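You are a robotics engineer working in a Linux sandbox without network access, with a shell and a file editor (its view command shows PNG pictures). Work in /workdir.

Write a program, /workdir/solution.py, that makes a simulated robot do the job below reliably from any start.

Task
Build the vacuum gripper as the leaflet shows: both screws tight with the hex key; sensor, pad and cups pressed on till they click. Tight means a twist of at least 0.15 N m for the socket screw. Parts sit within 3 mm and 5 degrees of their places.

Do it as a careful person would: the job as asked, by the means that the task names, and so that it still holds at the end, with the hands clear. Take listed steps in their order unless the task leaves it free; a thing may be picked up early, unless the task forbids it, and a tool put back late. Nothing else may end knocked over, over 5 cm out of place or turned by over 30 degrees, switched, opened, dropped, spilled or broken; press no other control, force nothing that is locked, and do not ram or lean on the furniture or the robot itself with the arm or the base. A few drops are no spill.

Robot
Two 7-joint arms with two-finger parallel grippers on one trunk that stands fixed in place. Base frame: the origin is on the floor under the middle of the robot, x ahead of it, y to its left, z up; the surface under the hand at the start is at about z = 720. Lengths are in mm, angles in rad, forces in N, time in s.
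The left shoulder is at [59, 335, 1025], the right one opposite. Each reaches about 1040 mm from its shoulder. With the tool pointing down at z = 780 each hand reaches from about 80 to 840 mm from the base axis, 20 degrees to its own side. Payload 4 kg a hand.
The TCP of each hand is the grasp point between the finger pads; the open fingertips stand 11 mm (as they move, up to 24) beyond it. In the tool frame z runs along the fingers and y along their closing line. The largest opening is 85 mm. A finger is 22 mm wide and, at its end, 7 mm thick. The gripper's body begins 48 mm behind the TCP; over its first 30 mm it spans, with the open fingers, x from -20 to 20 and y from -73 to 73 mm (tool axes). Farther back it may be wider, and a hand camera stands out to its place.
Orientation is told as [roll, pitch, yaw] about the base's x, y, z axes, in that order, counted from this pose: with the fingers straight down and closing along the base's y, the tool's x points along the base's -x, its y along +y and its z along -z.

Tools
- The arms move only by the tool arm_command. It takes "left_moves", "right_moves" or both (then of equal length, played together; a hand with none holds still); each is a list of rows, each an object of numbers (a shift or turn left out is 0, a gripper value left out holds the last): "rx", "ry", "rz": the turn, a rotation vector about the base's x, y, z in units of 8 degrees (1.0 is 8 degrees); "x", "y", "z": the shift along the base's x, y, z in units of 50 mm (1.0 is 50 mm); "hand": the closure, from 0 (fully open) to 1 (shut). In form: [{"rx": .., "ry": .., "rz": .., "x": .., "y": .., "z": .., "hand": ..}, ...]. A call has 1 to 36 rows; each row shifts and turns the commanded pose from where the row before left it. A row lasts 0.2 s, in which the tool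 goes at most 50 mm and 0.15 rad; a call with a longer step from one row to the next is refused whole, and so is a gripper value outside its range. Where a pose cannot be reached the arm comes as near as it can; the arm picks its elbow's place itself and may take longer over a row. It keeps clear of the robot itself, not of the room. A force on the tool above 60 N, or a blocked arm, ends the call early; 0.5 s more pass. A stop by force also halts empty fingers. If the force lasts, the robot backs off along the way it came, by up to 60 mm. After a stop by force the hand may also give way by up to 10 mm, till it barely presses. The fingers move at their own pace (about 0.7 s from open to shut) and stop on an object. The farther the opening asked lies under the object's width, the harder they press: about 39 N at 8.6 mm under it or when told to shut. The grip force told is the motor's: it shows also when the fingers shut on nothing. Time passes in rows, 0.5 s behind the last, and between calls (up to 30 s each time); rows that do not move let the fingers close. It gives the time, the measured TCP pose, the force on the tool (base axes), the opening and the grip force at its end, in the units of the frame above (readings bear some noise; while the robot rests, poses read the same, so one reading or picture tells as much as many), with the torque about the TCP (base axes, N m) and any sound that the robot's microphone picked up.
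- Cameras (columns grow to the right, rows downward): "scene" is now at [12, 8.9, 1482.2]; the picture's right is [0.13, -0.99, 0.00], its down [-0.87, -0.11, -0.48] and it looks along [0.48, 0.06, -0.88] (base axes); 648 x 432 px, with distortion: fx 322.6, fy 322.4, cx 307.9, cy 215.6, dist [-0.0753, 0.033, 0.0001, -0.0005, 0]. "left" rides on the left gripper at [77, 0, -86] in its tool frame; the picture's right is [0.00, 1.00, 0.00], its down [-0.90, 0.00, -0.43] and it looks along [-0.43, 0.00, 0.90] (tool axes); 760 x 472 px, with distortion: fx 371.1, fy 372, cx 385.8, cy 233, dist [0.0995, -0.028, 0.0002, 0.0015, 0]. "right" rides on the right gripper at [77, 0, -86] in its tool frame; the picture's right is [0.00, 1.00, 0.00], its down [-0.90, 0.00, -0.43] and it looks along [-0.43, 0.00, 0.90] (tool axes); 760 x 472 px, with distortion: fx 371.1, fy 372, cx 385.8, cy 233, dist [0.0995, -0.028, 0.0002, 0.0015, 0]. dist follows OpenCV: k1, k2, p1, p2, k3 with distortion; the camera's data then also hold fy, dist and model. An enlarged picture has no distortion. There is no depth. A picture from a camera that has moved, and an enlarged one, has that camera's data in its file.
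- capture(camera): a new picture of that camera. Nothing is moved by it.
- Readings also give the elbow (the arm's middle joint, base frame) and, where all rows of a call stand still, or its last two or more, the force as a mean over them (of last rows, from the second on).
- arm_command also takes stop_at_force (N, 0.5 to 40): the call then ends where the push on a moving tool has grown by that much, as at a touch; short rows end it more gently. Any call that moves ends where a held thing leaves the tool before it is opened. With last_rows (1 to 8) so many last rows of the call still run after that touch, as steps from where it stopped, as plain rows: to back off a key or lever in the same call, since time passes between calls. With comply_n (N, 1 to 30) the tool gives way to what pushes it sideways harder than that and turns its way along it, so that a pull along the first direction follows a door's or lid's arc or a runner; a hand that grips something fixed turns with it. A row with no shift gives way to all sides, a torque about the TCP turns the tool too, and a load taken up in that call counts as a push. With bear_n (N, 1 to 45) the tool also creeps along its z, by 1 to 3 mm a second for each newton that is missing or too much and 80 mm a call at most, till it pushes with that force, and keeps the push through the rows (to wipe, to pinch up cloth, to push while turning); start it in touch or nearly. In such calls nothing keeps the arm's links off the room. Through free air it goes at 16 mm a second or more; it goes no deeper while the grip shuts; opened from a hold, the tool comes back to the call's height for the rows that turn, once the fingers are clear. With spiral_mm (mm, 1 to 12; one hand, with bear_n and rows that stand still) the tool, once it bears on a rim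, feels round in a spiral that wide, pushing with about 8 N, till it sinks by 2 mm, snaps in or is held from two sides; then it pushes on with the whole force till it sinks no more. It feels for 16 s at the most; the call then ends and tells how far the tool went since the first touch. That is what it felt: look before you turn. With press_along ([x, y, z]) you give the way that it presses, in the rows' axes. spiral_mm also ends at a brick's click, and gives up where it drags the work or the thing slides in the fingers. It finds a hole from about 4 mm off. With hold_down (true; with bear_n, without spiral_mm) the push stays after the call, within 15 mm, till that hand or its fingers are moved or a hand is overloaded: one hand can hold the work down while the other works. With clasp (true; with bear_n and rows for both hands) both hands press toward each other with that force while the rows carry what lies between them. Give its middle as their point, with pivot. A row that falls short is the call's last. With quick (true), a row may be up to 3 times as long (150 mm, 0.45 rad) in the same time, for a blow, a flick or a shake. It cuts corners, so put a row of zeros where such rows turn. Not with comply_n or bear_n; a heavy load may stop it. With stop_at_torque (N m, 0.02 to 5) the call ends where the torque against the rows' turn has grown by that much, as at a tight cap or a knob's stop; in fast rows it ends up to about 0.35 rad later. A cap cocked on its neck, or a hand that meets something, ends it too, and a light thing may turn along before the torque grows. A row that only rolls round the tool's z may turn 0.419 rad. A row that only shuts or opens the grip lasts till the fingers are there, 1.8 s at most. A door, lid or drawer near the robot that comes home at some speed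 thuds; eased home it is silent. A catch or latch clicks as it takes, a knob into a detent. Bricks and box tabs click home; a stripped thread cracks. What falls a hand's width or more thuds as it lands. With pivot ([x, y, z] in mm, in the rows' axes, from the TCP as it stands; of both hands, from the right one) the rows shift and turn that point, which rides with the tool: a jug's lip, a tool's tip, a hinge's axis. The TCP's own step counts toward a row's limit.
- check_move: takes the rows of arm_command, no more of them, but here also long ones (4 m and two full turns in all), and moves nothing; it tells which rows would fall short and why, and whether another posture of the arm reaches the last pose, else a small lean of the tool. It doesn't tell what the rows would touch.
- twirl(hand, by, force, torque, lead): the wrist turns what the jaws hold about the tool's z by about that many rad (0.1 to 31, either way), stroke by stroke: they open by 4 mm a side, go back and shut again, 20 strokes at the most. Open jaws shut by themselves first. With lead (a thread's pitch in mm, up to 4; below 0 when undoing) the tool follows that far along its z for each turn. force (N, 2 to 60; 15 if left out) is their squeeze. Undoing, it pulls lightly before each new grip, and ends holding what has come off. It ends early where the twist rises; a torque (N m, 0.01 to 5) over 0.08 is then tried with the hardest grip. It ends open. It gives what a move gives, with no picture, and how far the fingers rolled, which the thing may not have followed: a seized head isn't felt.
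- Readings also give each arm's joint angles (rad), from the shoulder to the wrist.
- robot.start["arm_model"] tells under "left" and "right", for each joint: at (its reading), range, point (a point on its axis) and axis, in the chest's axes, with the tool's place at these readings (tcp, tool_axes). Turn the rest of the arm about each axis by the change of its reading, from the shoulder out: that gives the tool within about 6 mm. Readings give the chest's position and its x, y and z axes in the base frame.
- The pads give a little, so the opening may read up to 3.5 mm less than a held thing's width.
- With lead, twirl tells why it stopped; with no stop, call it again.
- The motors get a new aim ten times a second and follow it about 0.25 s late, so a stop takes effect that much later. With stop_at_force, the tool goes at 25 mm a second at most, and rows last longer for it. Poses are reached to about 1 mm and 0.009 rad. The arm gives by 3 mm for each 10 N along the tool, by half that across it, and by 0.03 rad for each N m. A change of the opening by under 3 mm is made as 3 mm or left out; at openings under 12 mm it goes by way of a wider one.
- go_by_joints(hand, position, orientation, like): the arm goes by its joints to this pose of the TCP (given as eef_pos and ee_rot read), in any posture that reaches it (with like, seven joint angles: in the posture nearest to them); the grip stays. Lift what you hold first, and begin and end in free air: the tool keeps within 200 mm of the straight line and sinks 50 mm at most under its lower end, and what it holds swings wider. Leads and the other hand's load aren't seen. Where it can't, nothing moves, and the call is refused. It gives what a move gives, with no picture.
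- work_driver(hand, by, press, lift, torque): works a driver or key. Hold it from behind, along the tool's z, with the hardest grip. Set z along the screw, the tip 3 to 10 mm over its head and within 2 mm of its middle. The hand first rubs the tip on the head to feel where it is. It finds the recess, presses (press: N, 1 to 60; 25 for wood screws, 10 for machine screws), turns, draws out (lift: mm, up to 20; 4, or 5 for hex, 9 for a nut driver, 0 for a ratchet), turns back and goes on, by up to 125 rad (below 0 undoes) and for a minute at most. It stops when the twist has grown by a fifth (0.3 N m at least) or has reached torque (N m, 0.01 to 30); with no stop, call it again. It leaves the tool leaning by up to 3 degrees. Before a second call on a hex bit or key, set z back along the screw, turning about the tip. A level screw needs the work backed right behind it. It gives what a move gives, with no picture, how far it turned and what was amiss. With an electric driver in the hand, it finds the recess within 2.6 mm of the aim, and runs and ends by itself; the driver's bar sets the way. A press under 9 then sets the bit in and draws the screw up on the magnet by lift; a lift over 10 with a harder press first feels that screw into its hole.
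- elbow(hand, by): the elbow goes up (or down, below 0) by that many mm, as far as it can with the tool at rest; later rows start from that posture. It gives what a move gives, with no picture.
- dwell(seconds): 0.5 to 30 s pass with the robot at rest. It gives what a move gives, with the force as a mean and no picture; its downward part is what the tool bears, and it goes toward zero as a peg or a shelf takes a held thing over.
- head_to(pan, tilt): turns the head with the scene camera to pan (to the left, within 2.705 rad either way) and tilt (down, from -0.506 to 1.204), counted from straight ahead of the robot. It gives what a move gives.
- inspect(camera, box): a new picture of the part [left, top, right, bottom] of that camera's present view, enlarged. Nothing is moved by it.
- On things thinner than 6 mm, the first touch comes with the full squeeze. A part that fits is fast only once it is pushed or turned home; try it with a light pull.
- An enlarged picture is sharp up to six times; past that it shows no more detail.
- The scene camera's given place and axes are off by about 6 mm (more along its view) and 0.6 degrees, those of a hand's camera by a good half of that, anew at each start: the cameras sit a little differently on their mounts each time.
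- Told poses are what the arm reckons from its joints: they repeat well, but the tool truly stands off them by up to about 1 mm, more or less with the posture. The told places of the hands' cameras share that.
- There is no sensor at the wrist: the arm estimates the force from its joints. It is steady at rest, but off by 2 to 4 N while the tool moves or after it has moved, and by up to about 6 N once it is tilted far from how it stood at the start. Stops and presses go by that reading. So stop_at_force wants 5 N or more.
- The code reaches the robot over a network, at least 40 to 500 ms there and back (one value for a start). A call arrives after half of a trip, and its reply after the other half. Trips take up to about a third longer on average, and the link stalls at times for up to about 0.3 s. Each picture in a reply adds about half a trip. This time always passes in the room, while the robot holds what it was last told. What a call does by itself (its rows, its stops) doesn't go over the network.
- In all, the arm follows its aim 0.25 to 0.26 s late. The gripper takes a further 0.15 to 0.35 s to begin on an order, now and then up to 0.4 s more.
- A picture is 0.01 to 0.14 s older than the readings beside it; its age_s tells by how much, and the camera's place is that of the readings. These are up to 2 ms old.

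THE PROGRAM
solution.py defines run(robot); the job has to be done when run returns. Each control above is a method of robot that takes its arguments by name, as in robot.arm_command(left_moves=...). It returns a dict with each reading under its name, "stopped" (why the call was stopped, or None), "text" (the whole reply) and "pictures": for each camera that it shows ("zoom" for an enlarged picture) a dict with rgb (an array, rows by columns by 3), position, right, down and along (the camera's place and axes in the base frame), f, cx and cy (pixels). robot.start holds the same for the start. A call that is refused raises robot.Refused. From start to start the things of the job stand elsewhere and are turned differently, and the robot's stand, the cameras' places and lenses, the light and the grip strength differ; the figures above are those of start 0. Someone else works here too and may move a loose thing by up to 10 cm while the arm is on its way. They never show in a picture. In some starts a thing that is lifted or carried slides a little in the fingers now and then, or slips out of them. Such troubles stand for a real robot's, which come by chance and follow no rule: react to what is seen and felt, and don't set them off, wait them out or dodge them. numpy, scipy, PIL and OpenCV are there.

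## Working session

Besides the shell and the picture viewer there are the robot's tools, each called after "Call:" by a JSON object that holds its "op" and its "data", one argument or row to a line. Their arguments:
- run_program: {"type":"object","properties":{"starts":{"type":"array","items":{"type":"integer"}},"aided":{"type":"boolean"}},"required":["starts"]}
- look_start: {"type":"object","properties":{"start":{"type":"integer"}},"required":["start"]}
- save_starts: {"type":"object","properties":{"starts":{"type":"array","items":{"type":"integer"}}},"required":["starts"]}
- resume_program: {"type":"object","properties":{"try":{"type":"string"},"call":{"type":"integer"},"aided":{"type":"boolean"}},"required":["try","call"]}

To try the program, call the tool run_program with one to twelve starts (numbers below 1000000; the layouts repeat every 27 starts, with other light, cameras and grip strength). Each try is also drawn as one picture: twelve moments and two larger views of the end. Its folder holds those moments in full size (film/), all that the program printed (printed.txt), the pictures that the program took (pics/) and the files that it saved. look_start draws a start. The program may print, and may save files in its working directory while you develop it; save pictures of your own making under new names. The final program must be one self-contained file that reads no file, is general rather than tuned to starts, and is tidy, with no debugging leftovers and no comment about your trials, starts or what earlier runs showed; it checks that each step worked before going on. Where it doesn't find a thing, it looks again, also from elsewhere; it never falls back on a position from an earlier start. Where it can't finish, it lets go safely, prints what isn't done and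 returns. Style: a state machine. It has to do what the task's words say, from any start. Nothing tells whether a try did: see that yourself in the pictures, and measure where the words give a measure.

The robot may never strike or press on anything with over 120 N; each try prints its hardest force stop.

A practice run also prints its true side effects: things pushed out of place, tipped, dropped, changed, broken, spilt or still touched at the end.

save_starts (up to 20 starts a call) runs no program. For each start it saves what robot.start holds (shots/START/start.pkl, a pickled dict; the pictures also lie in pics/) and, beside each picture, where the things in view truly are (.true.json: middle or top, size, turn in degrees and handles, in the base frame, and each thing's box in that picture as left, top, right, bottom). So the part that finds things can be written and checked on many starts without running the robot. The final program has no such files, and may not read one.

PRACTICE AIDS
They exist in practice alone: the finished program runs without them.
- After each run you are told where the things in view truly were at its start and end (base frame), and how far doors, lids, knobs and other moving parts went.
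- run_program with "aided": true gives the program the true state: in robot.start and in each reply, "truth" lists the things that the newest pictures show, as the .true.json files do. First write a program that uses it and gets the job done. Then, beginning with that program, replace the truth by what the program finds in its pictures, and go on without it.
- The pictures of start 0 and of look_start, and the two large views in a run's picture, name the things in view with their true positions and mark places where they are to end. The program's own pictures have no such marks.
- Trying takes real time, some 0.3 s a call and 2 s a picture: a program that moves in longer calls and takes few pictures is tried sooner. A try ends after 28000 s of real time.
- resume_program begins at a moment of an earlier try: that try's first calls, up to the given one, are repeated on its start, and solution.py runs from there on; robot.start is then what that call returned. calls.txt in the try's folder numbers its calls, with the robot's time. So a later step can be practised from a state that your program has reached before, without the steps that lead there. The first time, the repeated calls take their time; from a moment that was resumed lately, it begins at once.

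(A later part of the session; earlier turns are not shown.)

Call:
{"op": "run_program", "data": {
  "starts": [4,12,15,18,13,14,16,27,31,35,39,42],
  "aided": true
}}

```text
start 4: the program ran to its end; ended at 1813 s after 988 calls; force stops 0; side effects: none; picture: runs/021_start4/film.png
truly, at the start (base frame, mm): flange gasket middle [523.0, -237.0, 736.0], turned -91.0 degrees; gripper plate middle [648.0, -232.0, 755.0], turned -93.0 degrees; stem spring middle [663.0, 162.0, 734.0], turned 97.0 degrees; guide collar middle [655.0, 9.0, 728.0], turned 89.0 degrees; stem spring middle [507.0, 41.0, 728.0], turned -97.0 degrees; guide collar middle [708.0, 32.0, 725.0], turned -91.0 degrees; stem spring middle [550.0, -57.0, 736.0], turned -124.0 degrees; guide collar middle [506.0, -88.0, 725.0], turned -61.0 degrees; stem spring middle [425.0, 27.0, 728.0], turned -61.0 degrees; guide collar middle [442.0, 68.0, 725.0], turned -62.0 degrees; lifting pad middle [704.0, 309.0, 737.0], turned 149.0 degrees; cell sensor middle [595.0, 339.0, 728.0], turned -150.0 degrees; socket screw middle [449.0, -320.0, 725.0], turned 172.0 degrees; socket screw middle [628.0, -356.0, 725.0], turned 144.0 degrees; suction cup middle [377.0, 74.0, 729.0], turned 13.0 degrees; suction cup middle [477.0, -14.0, 729.0], turned -84.0 degrees
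truly, at the end (base frame, mm): flange gasket middle [595.0, -30.0, 767.0], turned -90.0 degrees; gripper plate middle [595.0, -32.0, 790.0], turned -90.0 degrees; stem spring middle [645.0, -81.0, 785.0], turned 120.0 degrees; guide collar middle [545.0, -81.0, 798.0], turned 155.0 degrees; stem spring middle [644.0, 19.0, 785.0], turned -108.0 degrees; guide collar middle [645.0, 20.0, 798.0], turned -122.0 degrees; stem spring middle [545.0, -80.0, 785.0], turned 7.0 degrees; guide collar middle [645.0, -80.0, 798.0], turned -38.0 degrees; stem spring middle [544.0, 20.0, 785.0], turned -53.0 degrees; guide collar middle [544.0, 19.0, 798.0], turned -66.0 degrees; lifting pad middle [595.0, -30.0, 803.0], turned 39.0 degrees; cell sensor middle [595.0, -83.0, 782.0], turned -58.0 degrees; socket screw middle [616.0, -30.0, 770.0], turned 25.0 degrees; socket screw middle [574.0, -30.0, 770.0], turned 175.0 degrees; suction cup middle [544.0, 19.0, 813.0], turned 6.0 degrees; suction cup middle [645.0, -80.0, 813.0], turned -97.0 degrees
[337 550s] insert: the fingers have closed further on the part
[861 1668s] insert: the fingers have closed further on the part
[988 1813s] The gripper is built.
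calls 988 sim 1813 real 2837 cpu 219 MB 200

start 12: the program ran to its end; ended at 2431 s after 1409 calls; force stops 0; side effects: none; picture: runs/021_start12/film.png
truly, at the start (base frame, mm): flange gasket middle [528.0, -283.0, 736.0], turned -100.0 degrees; gripper plate middle [654.0, -280.0, 755.0], turned -92.0 degrees; stem spring middle [632.0, 84.0, 734.0], turned -68.0 degrees; guide collar middle [648.0, 178.0, 731.0], turned 100.0 degrees; stem spring middle [589.0, 275.0, 728.0], turned 81.0 degrees; guide collar middle [636.0, 125.0, 731.0], turned -171.0 degrees; stem spring middle [448.0, 267.0, 728.0], turned -42.0 degrees; guide collar middle [556.0, 120.0, 731.0], turned 84.0 degrees; stem spring middle [541.0, -180.0, 728.0], turned -41.0 degrees; guide collar middle [475.0, 212.0, 725.0], turned -20.0 degrees; lifting pad middle [476.0, -78.0, 733.0], turned -110.0 degrees; cell sensor middle [427.0, 131.0, 728.0], turned 36.0 degrees; socket screw middle [464.0, -170.0, 725.0], turned 166.0 degrees; socket screw middle [611.0, -412.0, 725.0], turned -21.0 degrees; suction cup middle [582.0, -187.0, 729.0], turned -100.0 degrees; suction cup middle [444.0, 61.0, 729.0], turned 62.0 degrees
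truly, at the end (base frame, mm): flange gasket middle [595.0, -81.0, 767.0], turned -90.0 degrees; gripper plate middle [595.0, -83.0, 790.0], turned -90.0 degrees; stem spring middle [644.0, -30.0, 785.0], turned -58.0 degrees; guide collar middle [544.0, -31.0, 798.0], turned 71.0 degrees; stem spring middle [545.0, -31.0, 785.0], turned 64.0 degrees; guide collar middle [644.0, -30.0, 798.0], turned 139.0 degrees; stem spring middle [545.0, -131.0, 785.0], turned -85.0 degrees; guide collar middle [645.0, -130.0, 798.0], turned 126.0 degrees; stem spring middle [645.0, -131.0, 785.0], turned -58.0 degrees; guide collar middle [545.0, -131.0, 798.0], turned -50.0 degrees; lifting pad middle [595.0, -81.0, 803.0], turned -121.0 degrees; cell sensor middle [595.0, -134.0, 782.0], turned 86.0 degrees; socket screw middle [616.0, -80.0, 770.0], turned 150.0 degrees; socket screw middle [574.0, -80.0, 770.0], turned 16.0 degrees; suction cup middle [645.0, -130.0, 813.0], turned -139.0 degrees; suction cup middle [544.0, -31.0, 813.0], turned -145.0 degrees
[363 627s] pick: the fingers have closed further on the part
[700 1532s] insert: the fingers have closed further on the part
[1002 1923s] insert: the cup does not go into its place
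[1090 2036s] insert: the cup does not go into its place
[1186 2166s] check: the cup at (-50, -50) does not sit right
[1262 2246s] insert: the cup does not go into its place
[1348 2351s] insert: the cup does not go into its place
[1409 2431s] The gripper is built.
calls 1409 sim 2431 real 3696 cpu 217 MB 185

start 15: the program ran to its end; ended at 1794 s after 952 calls; force stops 0; side effects: none; picture: runs/021_start15/film.png
truly, at the start (base frame, mm): flange gasket middle [522.0, -272.0, 736.0], turned -88.0 degrees; gripper plate middle [666.0, -330.0, 750.0], turned 95.0 degrees; stem spring middle [488.0, -170.0, 728.0], turned 115.0 degrees; guide collar middle [705.0, -27.0, 725.0], turned -133.0 degrees; stem spring middle [790.0, 250.0, 728.0], turned -135.0 degrees; guide collar middle [505.0, 114.0, 731.0], turned -85.0 degrees; stem spring middle [625.0, 87.0, 734.0], turned -161.0 degrees; guide collar middle [448.0, 176.0, 725.0], turned 167.0 degrees; stem spring middle [395.0, -153.0, 728.0], turned -104.0 degrees; guide collar middle [412.0, -118.0, 725.0], turned -27.0 degrees; lifting pad middle [496.0, -54.0, 733.0], turned -157.0 degrees; cell sensor middle [756.0, 210.0, 728.0], turned -15.0 degrees; socket screw middle [627.0, -442.0, 725.0], turned -91.0 degrees; socket screw middle [519.0, -354.0, 728.0], turned -31.0 degrees; suction cup middle [684.0, -89.0, 729.0], turned -8.0 degrees; suction cup middle [725.0, 309.0, 729.0], turned -25.0 degrees
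truly, at the end (base frame, mm): flange gasket middle [595.0, -80.0, 767.0], turned -90.0 degrees; gripper plate middle [595.0, -82.0, 790.0], turned -90.0 degrees; stem spring middle [645.0, -131.0, 785.0], turned 111.0 degrees; guide collar middle [645.0, -30.0, 798.0], turned -120.0 degrees; stem spring middle [545.0, -131.0, 785.0], turned -163.0 degrees; guide collar middle [545.0, -30.0, 798.0], turned -52.0 degrees; stem spring middle [645.0, -31.0, 785.0], turned 141.0 degrees; guide collar middle [545.0, -130.0, 798.0], turned 130.0 degrees; stem spring middle [545.0, -30.0, 785.0], turned -88.0 degrees; guide collar middle [645.0, -130.0, 798.0], turned -33.0 degrees; lifting pad middle [595.0, -80.0, 803.0], turned -158.0 degrees; cell sensor middle [595.0, -133.0, 782.0], turned 99.0 degrees; socket screw middle [574.0, -80.0, 770.0], turned 101.0 degrees; socket screw middle [616.0, -80.0, 770.0], turned 93.0 degrees; suction cup middle [545.0, -130.0, 813.0], turned 35.0 degrees; suction cup middle [545.0, -30.0, 813.0], turned -54.0 degrees
[311 547s] pick: the screw is not seen where it was
[952 1794s] The gripper is built.
calls 952 sim 1794 real 2814 cpu 174 MB 201

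start 18: the program ran to its end; ended at 2468 s after 1081 calls; force stops 0; side effects: none; picture: runs/021_start18/film.png
truly, at the start (base frame, mm): flange gasket middle [566.0, -236.0, 733.0], turned -88.0 degrees; gripper plate middle [687.0, -335.0, 745.0], turned 171.0 degrees; stem spring middle [419.0, -70.0, 728.0], turned -38.0 degrees; guide collar middle [458.0, 201.0, 725.0], turned -166.0 degrees; stem spring middle [682.0, 31.0, 728.0], turned -91.0 degrees; guide collar middle [483.0, 74.0, 725.0], turned 69.0 degrees; stem spring middle [593.0, 63.0, 728.0], turned 50.0 degrees; guide collar middle [717.0, 330.0, 725.0], turned 154.0 degrees; stem spring middle [701.0, 167.0, 734.0], turned 60.0 degrees; guide collar middle [392.0, -25.0, 725.0], turned 26.0 degrees; lifting pad middle [451.0, 311.0, 733.0], turned -3.0 degrees; cell sensor middle [646.0, 347.0, 728.0], turned -36.0 degrees; socket screw middle [561.0, -159.0, 729.0], turned 122.0 degrees; socket screw middle [683.0, -230.0, 731.0], turned -83.0 degrees; suction cup middle [507.0, -17.0, 729.0], turned 44.0 degrees; suction cup middle [589.0, 330.0, 729.0], turned -114.0 degrees
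truly, at the end (base frame, mm): flange gasket middle [595.0, -30.0, 767.0], turned -90.0 degrees; gripper plate middle [595.0, -32.0, 790.0], turned -90.0 degrees; stem spring middle [646.0, -80.0, 785.0], turned -51.0 degrees; guide collar middle [545.0, 19.0, 798.0], turned -180.0 degrees; stem spring middle [645.0, 20.0, 785.0], turned -142.0 degrees; guide collar middle [645.0, 20.0, 798.0], turned 40.0 degrees; stem spring middle [545.0, -81.0, 785.0], turned -6.0 degrees; guide collar middle [545.0, -81.0, 798.0], turned 108.0 degrees; stem spring middle [545.0, 19.0, 785.0], turned -9.0 degrees; guide collar middle [645.0, -80.0, 798.0], turned 13.0 degrees; lifting pad middle [595.0, -31.0, 803.0], turned -90.0 degrees; cell sensor middle [595.0, -84.0, 782.0], turned -67.0 degrees; socket screw middle [616.0, -30.0, 770.0], turned -17.0 degrees; socket screw middle [574.0, -30.0, 770.0], turned 56.0 degrees; suction cup middle [645.0, 20.0, 813.0], turned 10.0 degrees; suction cup middle [545.0, 19.0, 813.0], turned -155.0 degrees
[366 729s] tighten: the fingers have closed further on the part
[580 1624s] insert: the fingers have closed further on the part
[737 1879s] pick: the fingers have closed further on the part
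[1081 2468s] The gripper is built.
calls 1081 sim 2468 real 3473 cpu 246 MB 284

start 13: the program ran to its end; ended at 2322 s after 1243 calls; force stops 0; side effects: none; picture: runs/021_start13/film.png
truly, at the start (base frame, mm): flange gasket middle [521.0, -174.0, 736.0], turned -85.0 degrees; gripper plate middle [642.0, -186.0, 755.0], turned -88.0 degrees; stem spring middle [827.0, 297.0, 728.0], turned -169.0 degrees; guide collar middle [537.0, 256.0, 731.0], turned 17.0 degrees; stem spring middle [520.0, 117.0, 727.0], turned -10.0 degrees; guide collar middle [715.0, -54.0, 725.0], turned 7.0 degrees; stem spring middle [608.0, 187.0, 734.0], turned 136.0 degrees; guide collar middle [627.0, 146.0, 731.0], turned -97.0 degrees; stem spring middle [444.0, 185.0, 728.0], turned 10.0 degrees; guide collar middle [719.0, 201.0, 725.0], turned 68.0 degrees; lifting pad middle [506.0, -3.0, 733.0], turned 28.0 degrees; cell sensor middle [571.0, 122.0, 728.0], turned -13.0 degrees; socket screw middle [671.0, -309.0, 725.0], turned 142.0 degrees; socket screw middle [607.0, -47.0, 729.0], turned -120.0 degrees; suction cup middle [700.0, -2.0, 729.0], turned 106.0 degrees; suction cup middle [717.0, 101.0, 729.0], turned 125.0 degrees
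truly, at the end (base frame, mm): flange gasket middle [595.0, 20.0, 767.0], turned -90.0 degrees; gripper plate middle [595.0, 18.0, 790.0], turned -90.0 degrees; stem spring middle [545.0, 69.0, 785.0], turned 162.0 degrees; guide collar middle [544.0, 69.0, 798.0], turned 3.0 degrees; stem spring middle [545.0, -31.0, 785.0], turned 34.0 degrees; guide collar middle [645.0, -30.0, 798.0], turned -10.0 degrees; stem spring middle [645.0, 70.0, 785.0], turned 86.0 degrees; guide collar middle [645.0, 70.0, 798.0], turned -68.0 degrees; stem spring middle [645.0, -31.0, 785.0], turned -24.0 degrees; guide collar middle [545.0, -31.0, 798.0], turned 37.0 degrees; lifting pad middle [595.0, 19.0, 803.0], turned 41.0 degrees; cell sensor middle [595.0, -34.0, 782.0], turned -67.0 degrees; socket screw middle [616.0, 20.0, 770.0], turned 143.0 degrees; socket screw middle [574.0, 20.0, 770.0], turned -51.0 degrees; suction cup middle [645.0, -30.0, 813.0], turned 79.0 degrees; suction cup middle [545.0, 69.0, 813.0], turned 109.0 degrees
[568 1433s] return_key: the fingers have closed further on the part
[580 1448s] pick: the key is not seen where it was
[589 1460s] pick: the key is not seen where it was
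[598 1473s] pick: the key is not seen where it was
[907 1916s] pick: the fingers did not get the spring
[1243 2322s] The gripper is built.
calls 1243 sim 2322 real 3463 cpu 300 MB 199

start 14: the program ran to its end; ended at 1831 s after 996 calls; force stops 0; side effects: none; picture: runs/021_start14/film.png
truly, at the start (base frame, mm): flange gasket middle [656.0, -227.0, 736.0], turned -78.0 degrees; gripper plate middle [482.0, -80.0, 745.0], turned -108.0 degrees; stem spring middle [479.0, 342.0, 728.0], turned -132.0 degrees; guide collar middle [386.0, 211.0, 725.0], turned -121.0 degrees; stem spring middle [546.0, 177.0, 734.0], turned -28.0 degrees; guide collar middle [724.0, 93.0, 725.0], turned 177.0 degrees; stem spring middle [683.0, 1.0, 728.0], turned 44.0 degrees; guide collar middle [680.0, -48.0, 725.0], turned -67.0 degrees; stem spring middle [574.0, 332.0, 728.0], turned -74.0 degrees; guide collar middle [790.0, 164.0, 725.0], turned -16.0 degrees; lifting pad middle [565.0, 58.0, 733.0], turned -178.0 degrees; cell sensor middle [475.0, 165.0, 730.0], turned 161.0 degrees; socket screw middle [700.0, -356.0, 725.0], turned -31.0 degrees; socket screw middle [480.0, -219.0, 728.0], turned -30.0 degrees; suction cup middle [723.0, -19.0, 729.0], turned 172.0 degrees; suction cup middle [411.0, 77.0, 729.0], turned -81.0 degrees
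truly, at the end (base frame, mm): flange gasket middle [595.0, -31.0, 767.0], turned -90.0 degrees; gripper plate middle [595.0, -32.0, 790.0], turned -90.0 degrees; stem spring middle [545.0, -81.0, 785.0], turned -158.0 degrees; guide collar middle [544.0, 19.0, 798.0], turned -144.0 degrees; stem spring middle [645.0, -80.0, 785.0], turned -37.0 degrees; guide collar middle [645.0, -80.0, 798.0], turned 168.0 degrees; stem spring middle [644.0, 20.0, 785.0], turned 36.0 degrees; guide collar middle [645.0, 20.0, 798.0], turned -59.0 degrees; stem spring middle [544.0, 19.0, 785.0], turned -109.0 degrees; guide collar middle [545.0, -81.0, 798.0], turned -8.0 degrees; lifting pad middle [595.0, -31.0, 803.0], turned 167.0 degrees; cell sensor middle [595.0, -84.0, 782.0], turned 84.0 degrees; socket screw middle [574.0, -30.0, 770.0], turned 158.0 degrees; suction cup middle [645.0, -80.0, 813.0], turned 175.0 degrees; suction cup middle [544.0, 19.0, 813.0], turned -98.0 degrees; suction cup middle [644.0, 20.0, 813.0], turned 144.0 degrees
[391 849s] tighten: the key has slid in the fingers
[452 1107s] return_key: the fingers have closed further on the part
[484 1168s] return_key: the fingers have closed further on the part
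[496 1185s] pick: the key is not seen where it was
[996 1831s] The gripper is built.
calls 996 sim 1831 real 2840 cpu 183 MB 200

start 16: the program ran to its end; ended at 2269 s after 1201 calls; force stops 0; side effects: none; picture: runs/021_start16/film.png
truly, at the start (base frame, mm): flange gasket middle [575.0, -280.0, 736.0], turned -90.0 degrees; gripper plate middle [673.0, -198.0, 746.0], turned 4.0 degrees; stem spring middle [420.0, 69.0, 728.0], turned -149.0 degrees; guide collar middle [441.0, 2.0, 725.0], turned -164.0 degrees; stem spring middle [566.0, 252.0, 728.0], turned -14.0 degrees; guide collar middle [749.0, 309.0, 725.0], turned 94.0 degrees; stem spring middle [768.0, -168.0, 728.0], turned -64.0 degrees; guide collar middle [476.0, 111.0, 725.0], turned 82.0 degrees; stem spring middle [550.0, -175.0, 728.0], turned -79.0 degrees; guide collar middle [751.0, 21.0, 725.0], turned 41.0 degrees; lifting pad middle [744.0, -83.0, 733.0], turned 112.0 degrees; cell sensor middle [654.0, 192.0, 734.0], turned 37.0 degrees; socket screw middle [561.0, -498.0, 725.0], turned -15.0 degrees; socket screw middle [696.0, -313.0, 734.0], turned -32.0 degrees; suction cup middle [475.0, 187.0, 729.0], turned 62.0 degrees; suction cup middle [717.0, 117.0, 735.0], turned -92.0 degrees
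truly, at the end (base frame, mm): flange gasket middle [645.0, -80.0, 767.0], turned -90.0 degrees; gripper plate middle [645.0, -81.0, 790.0], turned -90.0 degrees; stem spring middle [695.0, -129.0, 785.0], turned 177.0 degrees; guide collar middle [696.0, -129.0, 798.0], turned 171.0 degrees; stem spring middle [595.0, -30.0, 785.0], turned 41.0 degrees; guide collar middle [596.0, -130.0, 798.0], turned 65.0 degrees; stem spring middle [695.0, -29.0, 785.0], turned -26.0 degrees; guide collar middle [595.0, -30.0, 798.0], turned 77.0 degrees; stem spring middle [596.0, -129.0, 785.0], turned -101.0 degrees; guide collar middle [695.0, -29.0, 798.0], turned 54.0 degrees; lifting pad middle [645.0, -79.0, 803.0], turned 137.0 degrees; cell sensor middle [645.0, -132.0, 782.0], turned 82.0 degrees; socket screw middle [666.0, -80.0, 770.0], turned 140.0 degrees; socket screw middle [624.0, -80.0, 770.0], turned -113.0 degrees; suction cup middle [595.0, -30.0, 813.0], turned 44.0 degrees; suction cup middle [695.0, -29.0, 813.0], turned -58.0 degrees
[429 914s] tighten: the key has slid in the fingers
[458 954s] tighten: the fingers have closed further on the part
[897 1900s] pick: the fingers did not get the collar
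[1025 2053s] pick: the cup is not seen where it was
[1201 2269s] The gripper is built.
calls 1201 sim 2269 real 3341 cpu 239 MB 294

start 27: the program ran to its end; ended at 2751 s after 1164 calls; force stops 0; side effects: none; picture: runs/021_start27/film.png
truly, at the start (base frame, mm): flange gasket middle [588.0, -221.0, 736.0], turned -91.0 degrees; gripper plate middle [477.0, -8.0, 741.0], turned 65.0 degrees; stem spring middle [499.0, 257.0, 728.0], turned 112.0 degrees; guide collar middle [550.0, 173.0, 731.0], turned 105.0 degrees; stem spring middle [665.0, 169.0, 734.0], turned 101.0 degrees; stem spring middle [480.0, 126.0, 728.0], turned -118.0 degrees; guide collar middle [767.0, 6.0, 725.0], turned -18.0 degrees; guide collar middle [596.0, 125.0, 731.0], turned 41.0 degrees; lifting pad middle [666.0, 230.0, 739.0], turned -60.0 degrees; cell sensor middle [568.0, 305.0, 728.0], turned 64.0 degrees; socket screw middle [667.0, -264.0, 731.0], turned 57.0 degrees; socket screw middle [579.0, -389.0, 725.0], turned 104.0 degrees; suction cup middle [761.0, -107.0, 729.0], turned 57.0 degrees; suction cup middle [679.0, 324.0, 729.0], turned 121.0 degrees; suction cup middle [658.0, 377.0, 729.0], turned 136.0 degrees; suction cup middle [554.0, -15.0, 729.0], turned -88.0 degrees
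truly, at the end (base frame, mm): flange gasket middle [645.0, -30.0, 767.0], turned -90.0 degrees; gripper plate middle [645.0, -31.0, 790.0], turned -90.0 degrees; stem spring middle [595.0, -79.0, 785.0], turned 70.0 degrees; guide collar middle [596.0, 21.0, 798.0], turned 94.0 degrees; stem spring middle [696.0, -80.0, 785.0], turned 116.0 degrees; guide collar middle [595.0, -80.0, 798.0], turned -14.0 degrees; stem spring middle [596.0, 21.0, 785.0], turned -127.0 degrees; guide collar middle [695.0, 20.0, 798.0], turned -35.0 degrees; guide collar middle [696.0, -80.0, 798.0], turned 60.0 degrees; lifting pad middle [645.0, -30.0, 803.0], turned -70.0 degrees; cell sensor middle [645.0, -83.0, 782.0], turned 87.0 degrees; socket screw middle [666.0, -30.0, 770.0], turned -173.0 degrees; suction cup middle [695.0, 20.0, 813.0], turned 85.0 degrees; suction cup middle [695.0, -80.0, 813.0], turned 128.0 degrees; suction cup middle [595.0, 21.0, 813.0], turned 101.0 degrees; suction cup middle [595.0, -79.0, 813.0], turned 115.0 degrees
[469 1218s] tighten: the screw at (-21, 0) does not get tight
[557 1546s] tighten: the screw at (-21, 0) does not get tight
[961 2463s] fasten: the cup at (50, 50) did not click
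[1164 2751s] The gripper is built.
calls 1164 sim 2751 real 3778 cpu 157 MB 180

start 31: the program ran to its end; ended at 1239 s after 763 calls; force stops 0; side effects: none; picture: runs/021_start31/film.png
truly, at the start (base frame, mm): flange gasket middle [523.0, -237.0, 736.0], turned -91.0 degrees; gripper plate middle [648.0, -232.0, 755.0], turned -94.0 degrees; stem spring middle [663.0, 162.0, 734.0], turned 97.0 degrees; guide collar middle [655.0, 9.0, 728.0], turned 89.0 degrees; stem spring middle [507.0, 41.0, 728.0], turned -97.0 degrees; guide collar middle [708.0, 32.0, 725.0], turned -91.0 degrees; stem spring middle [550.0, -57.0, 736.0], turned -124.0 degrees; guide collar middle [506.0, -88.0, 725.0], turned -61.0 degrees; stem spring middle [425.0, 27.0, 728.0], turned -61.0 degrees; guide collar middle [442.0, 68.0, 725.0], turned -62.0 degrees; lifting pad middle [704.0, 309.0, 737.0], turned 149.0 degrees; cell sensor middle [595.0, 339.0, 728.0], turned -150.0 degrees; socket screw middle [449.0, -320.0, 725.0], turned 172.0 degrees; socket screw middle [628.0, -356.0, 725.0], turned 144.0 degrees; suction cup middle [377.0, 74.0, 729.0], turned 13.0 degrees; suction cup middle [477.0, -14.0, 729.0], turned -84.0 degrees
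truly, at the end (base frame, mm): flange gasket middle [595.0, -31.0, 767.0], turned -90.0 degrees; gripper plate middle [648.0, -232.0, 755.0], turned -94.0 degrees; stem spring middle [663.0, 162.0, 734.0], turned 97.0 degrees; guide collar middle [405.0, -89.0, 725.0], turned 2.0 degrees; stem spring middle [507.0, 41.0, 728.0], turned -97.0 degrees; guide collar middle [708.0, 32.0, 725.0], turned -91.0 degrees; stem spring middle [550.0, -57.0, 736.0], turned -124.0 degrees; guide collar middle [506.0, -88.0, 725.0], turned -61.0 degrees; stem spring middle [425.0, 27.0, 728.0], turned -61.0 degrees; guide collar middle [442.0, 68.0, 725.0], turned -62.0 degrees; lifting pad middle [704.0, 309.0, 737.0], turned 149.0 degrees; cell sensor middle [595.0, 339.0, 728.0], turned -150.0 degrees; socket screw middle [449.0, -320.0, 725.0], turned 172.0 degrees; socket screw middle [628.0, -356.0, 725.0], turned 144.0 degrees; suction cup middle [377.0, 74.0, 729.0], turned 13.0 degrees; suction cup middle [477.0, -14.0, 729.0], turned -84.0 degrees
[762 1226s] no plate is found
[763 1239s] Not done: plate, screw at (21, 0), screw at (-21, 0), sensor at (0, -53), pad, spring at (50, 50), spring at (50, -50), spring at (-50, 50), spring at (-50, -50), collar at (50, 50), collar at (50, -50), collar at (-50, 50), collar at (-50, -50), cup at (50, 50), cup at (50, -50), cup at (-50, 50), cup at (-50, -50), tightening the screw at (21, 0), tightening the screw at (-21, 0)
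calls 763 sim 1239 real 1750 cpu 235 MB 208

start 35: the program ran to its end; ended at 1755 s after 905 calls; force stops 0; side effects: none; picture: runs/021_start35/film.png
truly, at the start (base frame, mm): flange gasket middle [525.0, -230.0, 736.0], turned -90.0 degrees; gripper plate middle [616.0, -146.0, 746.0], turned -169.0 degrees; stem spring middle [452.0, 225.0, 728.0], turned -57.0 degrees; guide collar middle [707.0, 23.0, 725.0], turned 120.0 degrees; stem spring middle [524.0, 338.0, 728.0], turned -52.0 degrees; guide collar middle [359.0, 71.0, 725.0], turned -31.0 degrees; stem spring middle [513.0, -81.0, 728.0], turned 0.0 degrees; guide collar middle [670.0, 254.0, 731.0], turned 108.0 degrees; stem spring middle [406.0, -160.0, 728.0], turned 64.0 degrees; guide collar middle [431.0, -41.0, 725.0], turned 177.0 degrees; lifting pad middle [496.0, -19.0, 733.0], turned 76.0 degrees; cell sensor middle [498.0, 56.0, 728.0], turned 71.0 degrees; socket screw middle [662.0, -303.0, 729.0], turned -55.0 degrees; socket screw middle [512.0, -299.0, 729.0], turned -135.0 degrees; suction cup middle [664.0, 103.0, 735.0], turned 103.0 degrees; suction cup middle [526.0, 120.0, 735.0], turned 161.0 degrees
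truly, at the end (base frame, mm): flange gasket middle [595.0, -30.0, 767.0], turned -90.0 degrees; gripper plate middle [595.0, -33.0, 790.0], turned -90.0 degrees; stem spring middle [544.0, 19.0, 785.0], turned -63.0 degrees; guide collar middle [645.0, 19.0, 798.0], turned 124.0 degrees; stem spring middle [544.0, -81.0, 785.0], turned -101.0 degrees; guide collar middle [545.0, 19.0, 798.0], turned -45.0 degrees; stem spring middle [644.0, 19.0, 785.0], turned -34.0 degrees; guide collar middle [545.0, -81.0, 798.0], turned 101.0 degrees; stem spring middle [645.0, -81.0, 785.0], turned 75.0 degrees; guide collar middle [645.0, -81.0, 798.0], turned 174.0 degrees; lifting pad middle [595.0, -31.0, 803.0], turned 71.0 degrees; cell sensor middle [595.0, -84.0, 782.0], turned 63.0 degrees; socket screw middle [616.0, -30.0, 770.0], turned 40.0 degrees; socket screw middle [574.0, -30.0, 770.0], turned 105.0 degrees; suction cup middle [644.0, 19.0, 813.0], turned 94.0 degrees; suction cup middle [645.0, -81.0, 813.0], turned 128.0 degrees
[304 524s] pick: the screw is not seen where it was
[520 1239s] pick: the spring is not seen where it was
[905 1755s] The gripper is built.
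calls 905 sim 1755 real 2717 cpu 150 MB 193

start 39: the program ran to its end; ended at 2412 s after 1289 calls; force stops 0; side effects: none; picture: runs/021_start39/film.png
truly, at the start (base frame, mm): flange gasket middle [528.0, -283.0, 736.0], turned -100.0 degrees; gripper plate middle [654.0, -280.0, 755.0], turned -92.0 degrees; stem spring middle [632.0, 84.0, 734.0], turned -68.0 degrees; guide collar middle [648.0, 178.0, 731.0], turned 100.0 degrees; stem spring middle [589.0, 275.0, 728.0], turned 81.0 degrees; guide collar middle [636.0, 125.0, 731.0], turned -171.0 degrees; stem spring middle [448.0, 267.0, 728.0], turned -42.0 degrees; guide collar middle [556.0, 120.0, 731.0], turned 84.0 degrees; stem spring middle [541.0, -180.0, 728.0], turned -41.0 degrees; guide collar middle [475.0, 212.0, 725.0], turned -20.0 degrees; lifting pad middle [476.0, -78.0, 733.0], turned -110.0 degrees; cell sensor middle [427.0, 131.0, 728.0], turned 36.0 degrees; socket screw middle [464.0, -170.0, 725.0], turned 166.0 degrees; socket screw middle [611.0, -412.0, 725.0], turned -21.0 degrees; suction cup middle [582.0, -187.0, 729.0], turned -100.0 degrees; suction cup middle [444.0, 61.0, 729.0], turned 62.0 degrees
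truly, at the end (base frame, mm): flange gasket middle [595.0, -80.0, 767.0], turned -91.0 degrees; gripper plate middle [595.0, -83.0, 790.0], turned -90.0 degrees; stem spring middle [645.0, -31.0, 785.0], turned -71.0 degrees; guide collar middle [545.0, -30.0, 798.0], turned 69.0 degrees; stem spring middle [544.0, -31.0, 785.0], turned 79.0 degrees; guide collar middle [645.0, -31.0, 798.0], turned 136.0 degrees; stem spring middle [545.0, -130.0, 785.0], turned -136.0 degrees; guide collar middle [644.0, -130.0, 798.0], turned 128.0 degrees; stem spring middle [644.0, -131.0, 785.0], turned -50.0 degrees; guide collar middle [545.0, -130.0, 798.0], turned -77.0 degrees; lifting pad middle [595.0, -81.0, 803.0], turned -112.0 degrees; cell sensor middle [595.0, -134.0, 782.0], turned 110.0 degrees; socket screw middle [616.0, -80.0, 770.0], turned -101.0 degrees; socket screw middle [574.0, -80.0, 770.0], turned 144.0 degrees; suction cup middle [645.0, -131.0, 813.0], turned -135.0 degrees; suction cup middle [545.0, -130.0, 813.0], turned 63.0 degrees
[389 686s] check: the screw at (21, 0) does not sit right
[722 1655s] pick: the spring is not seen where it was
[825 1794s] pick: the spring is not seen where it was
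[1289 2412s] The gripper is built.
calls 1289 sim 2412 real 3602 cpu 317 MB 181

start 42: the program ran to its end; ended at 2446 s after 1218 calls; force stops 0; side effects: none; picture: runs/021_start42/film.png
truly, at the start (base frame, mm): flange gasket middle [522.0, -272.0, 736.0], turned -88.0 degrees; gripper plate middle [666.0, -330.0, 750.0], turned 95.0 degrees; stem spring middle [488.0, -170.0, 728.0], turned 115.0 degrees; guide collar middle [705.0, -27.0, 725.0], turned -133.0 degrees; stem spring middle [790.0, 250.0, 728.0], turned -135.0 degrees; guide collar middle [505.0, 114.0, 731.0], turned -85.0 degrees; stem spring middle [625.0, 87.0, 734.0], turned -161.0 degrees; guide collar middle [448.0, 176.0, 725.0], turned 167.0 degrees; stem spring middle [395.0, -153.0, 728.0], turned -104.0 degrees; guide collar middle [412.0, -118.0, 725.0], turned -27.0 degrees; lifting pad middle [496.0, -54.0, 733.0], turned -157.0 degrees; cell sensor middle [756.0, 210.0, 728.0], turned -15.0 degrees; socket screw middle [627.0, -442.0, 725.0], turned -91.0 degrees; socket screw middle [519.0, -354.0, 728.0], turned -31.0 degrees; suction cup middle [684.0, -89.0, 729.0], turned -8.0 degrees; suction cup middle [725.0, 309.0, 729.0], turned -25.0 degrees
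truly, at the end (base frame, mm): flange gasket middle [595.0, -80.0, 767.0], turned -90.0 degrees; gripper plate middle [595.0, -82.0, 790.0], turned -90.0 degrees; stem spring middle [645.0, -131.0, 785.0], turned 114.0 degrees; guide collar middle [645.0, -31.0, 798.0], turned -105.0 degrees; stem spring middle [545.0, -131.0, 785.0], turned -159.0 degrees; guide collar middle [544.0, -31.0, 798.0], turned -41.0 degrees; stem spring middle [644.0, -31.0, 785.0], turned -142.0 degrees; guide collar middle [545.0, -130.0, 798.0], turned 132.0 degrees; stem spring middle [545.0, -31.0, 785.0], turned -104.0 degrees; guide collar middle [645.0, -130.0, 798.0], turned -41.0 degrees; lifting pad middle [595.0, -81.0, 803.0], turned -164.0 degrees; cell sensor middle [595.0, -134.0, 782.0], turned 102.0 degrees; socket screw middle [574.0, -80.0, 770.0], turned 134.0 degrees; suction cup middle [545.0, -131.0, 813.0], turned 159.0 degrees; suction cup middle [544.0, -31.0, 813.0], turned -65.0 degrees; suction cup middle [644.0, -30.0, 813.0], turned -113.0 degrees
[337 629s] pick: the screw is not seen where it was
[1218 2446s] The gripper is built.
calls 1218 sim 2446 real 3377 cpu 226 MB 193
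```

```bash
cd /workdir && cp -r src src_021; grep -E "plate" runs/021_start31/log.txt | cut -c1-220 | head -40; ls runs/021_start31/*plate* | head -20
```

```text
111 239 seen plate: 0.01[596. 324.] 0.01[588. 332.]
 284  495.1   make_sure  plate[595.4 -29.3 789.6]
 290  508.6       recognise plate [v287 v290] [595.4 -29.3 789.6] -> <595.5 -29.4 761.3 t1@-100 y-179> 0.00
 290  508.6     locate R plate [595.4 -29.3 789.6] plate[595.4 -29.3 789.6] -> None  cpu2.8
 290  508.6     search  [plate] [595.4 -29.3 789.6] 150 False
 299  521.3       sightings [plate] <generator object install.<locals>.sc at  False -> {<prog.Kind object at 0x7ff5a03e9a90>: [ 
299 521 seen plate: 0.21[ 649. -227.] cpu1.7
 305  528.8         recognise plate [v302 v305] [ 648.7 -227.3  749. ] -> <649.1 -229.7 734.2 t0@-52 y177> 0.21
 308  535.1         recognise plate [v302 v305 v308] [ 648.7 -227.3  749. ] -> <649.1 -229.6 734.6 t0@-69 y177> 0.26
 308  535.1       locate R plate [ 648.7 -227.3  749. ] -> None  cpu7.1
 308  535.1     search  [plate] [595.4 -29.3 789.6] 150 True
 317  551.5       sightings [plate] <generator object install.<locals>.sc at  True -> {<prog.Kind object at 0x7ff5a03e9a90>: [ 
317 552 seen plate: 0.44[ 649. -230.] cpu1.4
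 323  559.0         recognise plate [v320 v323] [ 648.7 -230.3  755.5] -> <649.3 -229.7 734.3 t0@-66 y177> 0.24
 326  565.4         recognise plate [v320 v323 v326] [ 648.7 -230.3  755.5] -> <649.3 -229.5 734.6 t0@-90 y177> 0.26
 326  565.4       locate R plate [ 648.7 -230.3  755.5] -> None  cpu6.6
 326  565.4   search  [plate] [594.1 -30.4 720. ] inf thorough=False
 417  702.7     sightings [plate] <generator object install.<locals>.sc at  False -> {<prog.Kind object at 0x7ff5a03e9a90>: [ 
417 703 seen plate: 0.32[ 650. -225.] 0.03[593. 327.] cpu12.5
 424  712.7       recognise plate [v421 v424] [ 649.9 -225.2  759.1] -> <649.6 -229.6 734.5 t0@178 y-3> 0.27
 427  719.0       recognise plate [v421 v424 v427] [ 649.9 -225.2  759.1] -> <649.5 -229.8 734.5 t0@121 y177> 0.26
 427  719.0     locate R plate [ 649.9 -225.2  759.1] -> None  cpu5.5
 427  719.0   search  [plate] [594.1 -30.4 720. ] inf thorough=True
 524  859.6     sightings [plate] <generator object install.<locals>.sc at  True -> {<prog.Kind object at 0x7ff5a03e9a90>: [ 
524 860 seen plate: 0.47[ 649. -230.] 0.02[594. 335.] 0.02[582. 331.] cpu11.5
 531  871.3       recognise plate [v528 v531] [ 649.1 -230.1  755.5] -> <649.7 -229.6 734.6 t0@136 y177> 0.26
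 534  877.7       recognise plate [v528 v531 v534] [ 649.1 -230.1  755.5] -> <649.6 -229.8 734.5 t0@115 y177> 0.25
 534  877.7     locate R plate [ 649.1 -230.1  755.5] -> None  cpu6.2
 541  892.1       recognise plate [v538 v541] [593.6 335.4 741. ] -> <587.4 332.7 720.0 t0@-87 y-102> 0.01
 541  892.1     locate L plate [593.6 335.4 741. ] -> None  cpu2.9
 547  900.6       recognise plate [v544 v547] [581.5 330.8 741. ] -> <586.5 334.4 720.0 t0@-75 y41> 0.01
 547  900.6     locate L plate [581.5 330.8 741. ] -> None  cpu3.0
 547  900.6   search  [plate] [594.1 -30.4 720. ] inf thorough=True
 639 1037.7     sightings [plate] <generator object install.<locals>.sc at  True -> {<prog.Kind object at 0x7ff5a03e9a90>: [ 
639 1038 seen plate: 0.36[ 649. -230.] 0.03[592. 335.] cpu9.1
 645 1044.8       recognise plate [v642 v645] [ 649.4 -230.   755.8] -> <649.6 -229.6 734.8 t0@170 y177> 0.28
 648 1050.8       recognise plate [v642 v645 v648] [ 649.4 -230.   755.8] -> <649.5 -229.7 734.6 t0@170 y-3> 0.28
 648 1050.8     locate R plate [ 649.4 -230.   755.8] -> None  cpu6.8
 655 1065.5       recognise plate [v652 v655] [591.6 335.1 741. ] -> <588.2 332.3 720.0 t0@-26 y-102> 0.01
 655 1065.5     locate L plate [591.6 335.1 741. ] -> None  cpu2.9
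runs/021_start31/o0290_find_plate.jpg
runs/021_start31/o0305_find_plate.jpg
runs/021_start31/o0308_find_plate.jpg
runs/021_start31/o0323_find_plate.jpg
runs/021_start31/o0326_find_plate.jpg
runs/021_start31/o0424_find_plate.jpg
runs/021_start31/o0427_find_plate.jpg
runs/021_start31/o0531_find_plate.jpg
runs/021_start31/o0534_find_plate.jpg
runs/021_start31/o0541_find_plate.jpg
runs/021_start31/o0547_find_plate.jpg
runs/021_start31/o0645_find_plate.jpg
runs/021_start31/o0648_find_plate.jpg
runs/021_start31/o0655_find_plate.jpg
runs/021_start31/o0752_find_plate.jpg
runs/021_start31/o0755_find_plate.jpg
runs/021_start31/o0762_find_plate.jpg
```

```bash
cd /workdir && cat src/g_kinds.py src/e_view.py
```

```text
# ---------------------------------------------------------------------------------------------
# The kinds of loose things: how they look and how they may lie
# ---------------------------------------------------------------------------------------------

def ramp(x, none, full):
    return np.clip((x - none) / (full - none), 0, 1)


def blurred(image, sigma):
    return cv2.GaussianBlur(image, (0, 0), sigma)


def orange(view, scale):
    return ramp(view.redness, 0.7, 0.95) * ramp(view.redness + 0.35 * view.blueness, 0.55, 0.7)


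def yellow(view, scale):
    return ramp(view.blueness, -0.35, -0.8) * ramp(view.redness, 0.25, 0.4) * ramp(view.redness, 0.72, 0.65)


def brass(view, scale):
    return ramp(view.blueness, -0.3, -0.5) * ramp(view.redness, 0.55, 0.65) * ramp(view.redness, 1.0, 0.9)


def blue(view, scale):
    return ramp(view.blueness, 0.12, 0.3) * ramp(view.redness, 0.35, 0.15)


def green(view, scale):
    return ramp(view.blueness, -0.15, -0.35) * ramp(view.redness, 0.2, 0.0)


def black(view, scale):
    return ramp(view.light, -0.9, -1.4) * ramp(view.redness, 0.85, 0.7) * ramp(view.blueness, 0.3, 0.15)


def white(view, scale):
    """Grey, and lighter than what lies round it."""
    small = cv2.resize(view.light, None, fx=0.5 / scale, fy=0.5 / scale, interpolation=cv2.INTER_AREA)
    ground = cv2.resize(cv2.morphologyEx(small, cv2.MORPH_OPEN, np.ones((29, 29))), tuple(view.size))
    grey = ramp(abs(view.redness - 0.42), 0.25, 0.12) * ramp(view.blueness, -0.35, -0.2)
    return grey * ramp(view.light - ground, 0.15, 0.35) * ramp(view.light, -0.2, 0.0)


def wiry(view, scale):
    """Full of fine bright and dark lines, as a coil of steel wire is."""
    green_tone = view.tone[..., 1]
    fine = np.minimum(abs(green_tone - blurred(green_tone, 0.8 * scale)), 0.55)
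    steely = (ramp(view.blueness, -0.55, -0.35) * ramp(view.blueness, 0.35, 0.2) * ramp(view.redness, 0.9, 0.75)
              * ramp(blurred(view.light, scale), -1.3, -0.9))
    return ramp(blurred(fine * np.float32(steely), 0.8 * scale), 0.08, 0.22)


def attitudes(tilts, step):
    """Orientations of a round thing whose axis is tilted by these angles toward all sides."""
    return [turn(t * heading(a)) for t in tilts
            for a in np.linspace(0, 2 * np.pi, max(1, int(2 * np.pi * np.sin(t) / step)), endpoint=False)]


def yaws(step, span=np.pi, first=np.eye(3)):
    return [turn(UP * a) @ first for a in np.arange(-span, span, step)]


ANY_WAY = attitudes(np.linspace(0, np.pi, 11), 0.3)
UPRIGHT = [np.eye(3)]
KEY_LIES = [yaws(0.15, np.pi / 2), yaws(0.1, first=turn([np.pi / 2, 0, 0])),
            [R for tilt in (1.25, 1.57, 1.9, np.pi) for roll in (-0.5, 0, 0.5)
             for R in yaws(0.2, first=turn([tilt, 0, 0]) @ turn(UP * roll))]]


class Kind:
    """A kind of loose thing.

    lies: sets of orientations to try, the likelier set first. patch: the least and the most
    area (mm2) of its colour. proof: the share of its edges that a true sighting shows at least.
    """

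    def __init__(self, name, shape, colour, lies, patch, grain, proof, tint_edges=4.0, round_=True):
        self.name, self.shape, self.colour, self.lies, self.grain = name, shape, colour, lies, grain
        self.patch, self.proof, self.tint_edges, self.round = patch, proof, tint_edges, round_
        self.big = bool(shape.radius > 45)
        self.field, self.shrink = max(64, 2.3 * shape.radius + 25), 1 if self.big else 2

    def shots(self, views, place, screens):
        return [Shot(v, place, self.shape.radius + 10, np.float32(self.colour(v, v.scale(place))), screens, self.tint_edges)
                for v in views]


KINDS = {kind.name: kind for kind in (
    Kind("plate", PLATE, brass, [yaws(0.07)], (120, 900), 9, 0.3, 0.0, False),
    Kind("gasket", GASKET, green, [yaws(0.08)], (1800, 9000), 8, 0.45, round_=False),
    Kind("key", KEY, green, KEY_LIES, (350, 3500), 6, 0.3, round_=False),
    Kind("pad", PAD, white, [UPRIGHT, ANY_WAY], (500, 3600), 10, 0.45, 0.0),
    Kind("sensor", SENSOR, yellow, [ANY_WAY], (70, 900), 5, 0.4),
    Kind("screw", SCREW, black, [attitudes([1.1, 1.42, 1.75], 0.22), ANY_WAY], (70, 700), 4, 0.4, 0.0),
    Kind("collar", COLLAR, orange, [UPRIGHT, attitudes([0.25, 0.5, 0.8, 1.2, 1.57], 0.3)], (50, 1200), 2, 0.45),
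    Kind("cup", CUP, blue, [attitudes([0, np.pi], 1), ANY_WAY], (60, 1600), 2, 0.45),
    Kind("spring", SPRING, wiry, [UPRIGHT, attitudes([1.57], 0.25), attitudes([0.3, 0.6], 0.25)], (45, 700), 7, 0.35, 0.0))}

SPANS = [2.0, 1.4, 1.0, 0.7, 0.5]


def merit(kind, pose, shots, least_tint=0.0):
    """How well the shots bear out a thing of this kind at this pose, from 0 to 1."""
    _, share, count = fit(kind.shape, pose, shots, [], [0] * 6)
    tints = [t for t in (shot.tinted(kind.shape, pose) for shot in shots) if t is not None]
    shown = count / sum(len(kind.shape.outline(pose.local(shot.view.pose.p))) for shot in shots)
    return share * float(ramp(shown, 0.05, 0.5)) * float(np.clip(1.3 * np.mean(tints or [0]), least_tint, 1))


def recognise(kind, views, place, bench, *but, quick=False):
    """The pose of a thing of this kind near the place, and its merit; but are things to be left out of account."""
    shape, shots, ground = kind.shape, kind.shots(views, place, bench.screens(*but)), bench.obstacles(*but)
    best = (None, 0.0)
    for lies in kind.lies:
        for _, pose in guesses(shape, shots, place, lies, *((30, 14) if kind.big else (12, 9)))[:2 if quick else 5]:
            free = fit(shape, pose, shots, [4, 3] * kind.big + SPANS, [3, 3, 3, 0.15, 0.15, 0.15])[0]
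            for pose, favour in [(free, 1.0), *((flat, 1.12) for flat in rested(kind, free, shots, bench))]:
                borne = ramp(ground.gap(pose(shape.skin)), 12, 2.3) * ramp(ground.gap(bench.bare_skin(shape, pose)), -6, -1.5)
                value = favour * merit(kind, pose, shots) * float(borne)
                best = max(best, (pose, value), key=lambda b: b[1])
        if best[1] > kind.proof + 0.3:
            break
    return best


def rested(kind, pose, shots, bench):
    """The pose as it is if the thing stands flat on the floor under it; none unless it nearly does."""
    shape, level = kind.shape, UP * np.sign(pose.axis[2])
    R = turn(swing(pose.axis, level)) @ pose.R
    middle = pose(shape.middle)
    flat = np.array([*middle[:2], bench.floor_under(middle) + shape.middle[2]])
    if shape is KEY or angle(pose.axis, level) > 0.4 or abs(flat[2] - middle[2]) > 5:
        return []
    return [fit(shape, Pose(flat - R @ shape.middle, R), shots, SPANS[1:], [3, 3, 0, 0, 0, 0.1])[0]]


# ---------------------------------------------------------------------------------------------
# Pictures
# ---------------------------------------------------------------------------------------------

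def camera_pose(picture):
    return Pose(picture["position"], np.array([picture["right"], picture["down"], picture["along"]]).T)


def misplacement(error):
    """The pose that a vector of three shifts and three turns (at a lever of 200 mm) stands for."""
    return Pose(error[:3], turn(error[3:] / 200))


class View:
    """A picture without distortion, with its camera and the hand's solids.

    table is the table's colour as this camera shows it; all colours are judged against it.
    """

    def __init__(self, picture, error=np.zeros(6), hand=(), shrink=1, table=np.full(3, 100.0)):
        rgb = cv2.resize(np.float32(picture["rgb"]), None, fx=1 / shrink, fy=1 / shrink, interpolation=cv2.INTER_AREA)
        self.f = picture["f"] / shrink
        self.centre = (np.array([picture["cx"], picture["cy"]]) + 0.5) / shrink - 0.5
        self.size = np.array(rgb.shape[1::-1])
        self.told = camera_pose(picture)
        self.pose = self.told @ misplacement(error)
        self.hand = list(hand)
        soft, table = cv2.GaussianBlur(rgb, (0, 0), 0.8), np.float32(table)
        self.colours = soft[::4, ::4].copy()
        self.tone = np.sqrt(soft * 100 / table[1] + 4)
        red, self.light, blue = cv2.split(np.log(soft + 6) - np.log(table + 6))
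        self.redness, self.blueness = red - self.light, blue - self.light

    def project(self, points):
        c = self.pose.local(points)
        return c[..., :2] / np.maximum(c[..., 2:], 1) * self.f + self.centre

    def rays(self, pixels):
        flat = (np.asarray(pixels, float) - self.centre) / self.f
        return unit(np.concatenate([flat, np.ones_like(flat[..., :1])], -1) @ self.pose.R.T)

    def on_level(self, pixels, z):
        rays = self.rays(pixels)
        return self.pose.p + rays * (z - self.pose.p[2]) / rays[..., 2:]

    def scale(self, point):
        """Pixels per mm at this point."""
        return self.f / self.pose.local(point)[2]

    def inside(self, pixels, border=3):
        return ((pixels > border) & (pixels < self.size - 1 - border)).all(-1)

    def cover(self, solids, grow=0.0):
        """The mask of the pixels on which these solids lie."""
        mask = np.zeros(self.light.shape, np.uint8)
        for solid in solids:
            corners = solid.corners(grow)
            if self.pose.local(corners)[:, 2].min() < 20:
                corners = Solid(solid.pose, solid.half + grow, solid.round).skin(15)
                corners = corners[self.pose.local(corners)[:, 2] > 20]
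            if len(corners):
                cv2.fillConvexPoly(mask, cv2.convexHull(np.int32(self.project(corners) * 4)), 1, shift=2)
        return mask > 0


def sample(image, pixels):
    """The image's values at a two-dimensional array of pixel places."""
    return cv2.remap(image, np.float32(pixels), None, cv2.INTER_LINEAR, borderMode=cv2.BORDER_REPLICATE)


class Camera:
    """The camera of one hand; error is how it sits off its told place, table is the table's colour in it."""

    def __init__(self, arm):
        picture = arm.robot.start["pictures"][arm.name]
        self.arm = arm
        self.mount = arm.pose.inverse() @ camera_pose(picture)
        self.f, self.centre = picture["f"], np.array([picture["cx"], picture["cy"]])
        self.size = np.array(picture["rgb"].shape[1::-1])
        self.error, self.table = np.zeros(6), np.full(3, 100.0)

    def shoot(self, point, field, shrink=1):
        """An enlarged picture that is centred on the point and about field mm high there."""
        self.arm.rest()
        tool = self.arm.pose
        c = (tool @ self.mount @ misplacement(self.error)).local(point)
        flat = c[:2] / c[2]
        middle = self.centre + self.f * flat * (1 + 0.1 * flat @ flat)
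        half = self.size / 2 * np.clip(self.f * field / c[2] / self.size[1], 1 / 6, 1)
        middle = np.clip(middle, half, self.size - half)
        reply = self.arm.robot.inspect(camera=self.arm.name, box=[int(x) for x in (*middle - half, *middle + half)])
        hand = [s.moved(tool) for s in hand_solids(round(self.arm.opening))[:8]]
        return View(reply["pictures"]["zoom"], self.error, hand, shrink, self.table)

    def vantages(self, point, sights, distance):
        """For each line of sight, the best tool pose to look at the point from, and its cost."""
        lean, twist = (a.ravel() for a in np.meshgrid(np.arange(-0.1, 0.65, 0.1), np.arange(-1.8, 1.81, 0.3)))
        R = self.arm.leaning(point, lean, twist)
        turned = Rotation.from_matrix(R @ self.arm.pose.R.T).magnitude()
        found = []
        for sight in sights:
            p = point - distance * sight - R @ self.mount.p
            c = sight @ (R @ self.mount.R)
            right, down = c[:, 0] / c[:, 2], c[:, 1] / c[:, 2]
            cost = (self.arm.strain(p, R) + (right / 0.4) ** 4 + ((down + 0.18) / 0.2) ** 4 + 0.5 * turned
                    + np.linalg.norm(p - self.arm.pose.p, axis=1) / 500)
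            best = cost.argmin()
            found.append((cost[best], Pose(p[best], R[best])))
        return found


def sight_lines(slant, count=12):
    """Lines of sight that slant from straight down toward all sides."""
    return [np.sin(slant) * heading(a) - np.cos(slant) * UP for a in np.arange(count) * 2 * np.pi / count]
```

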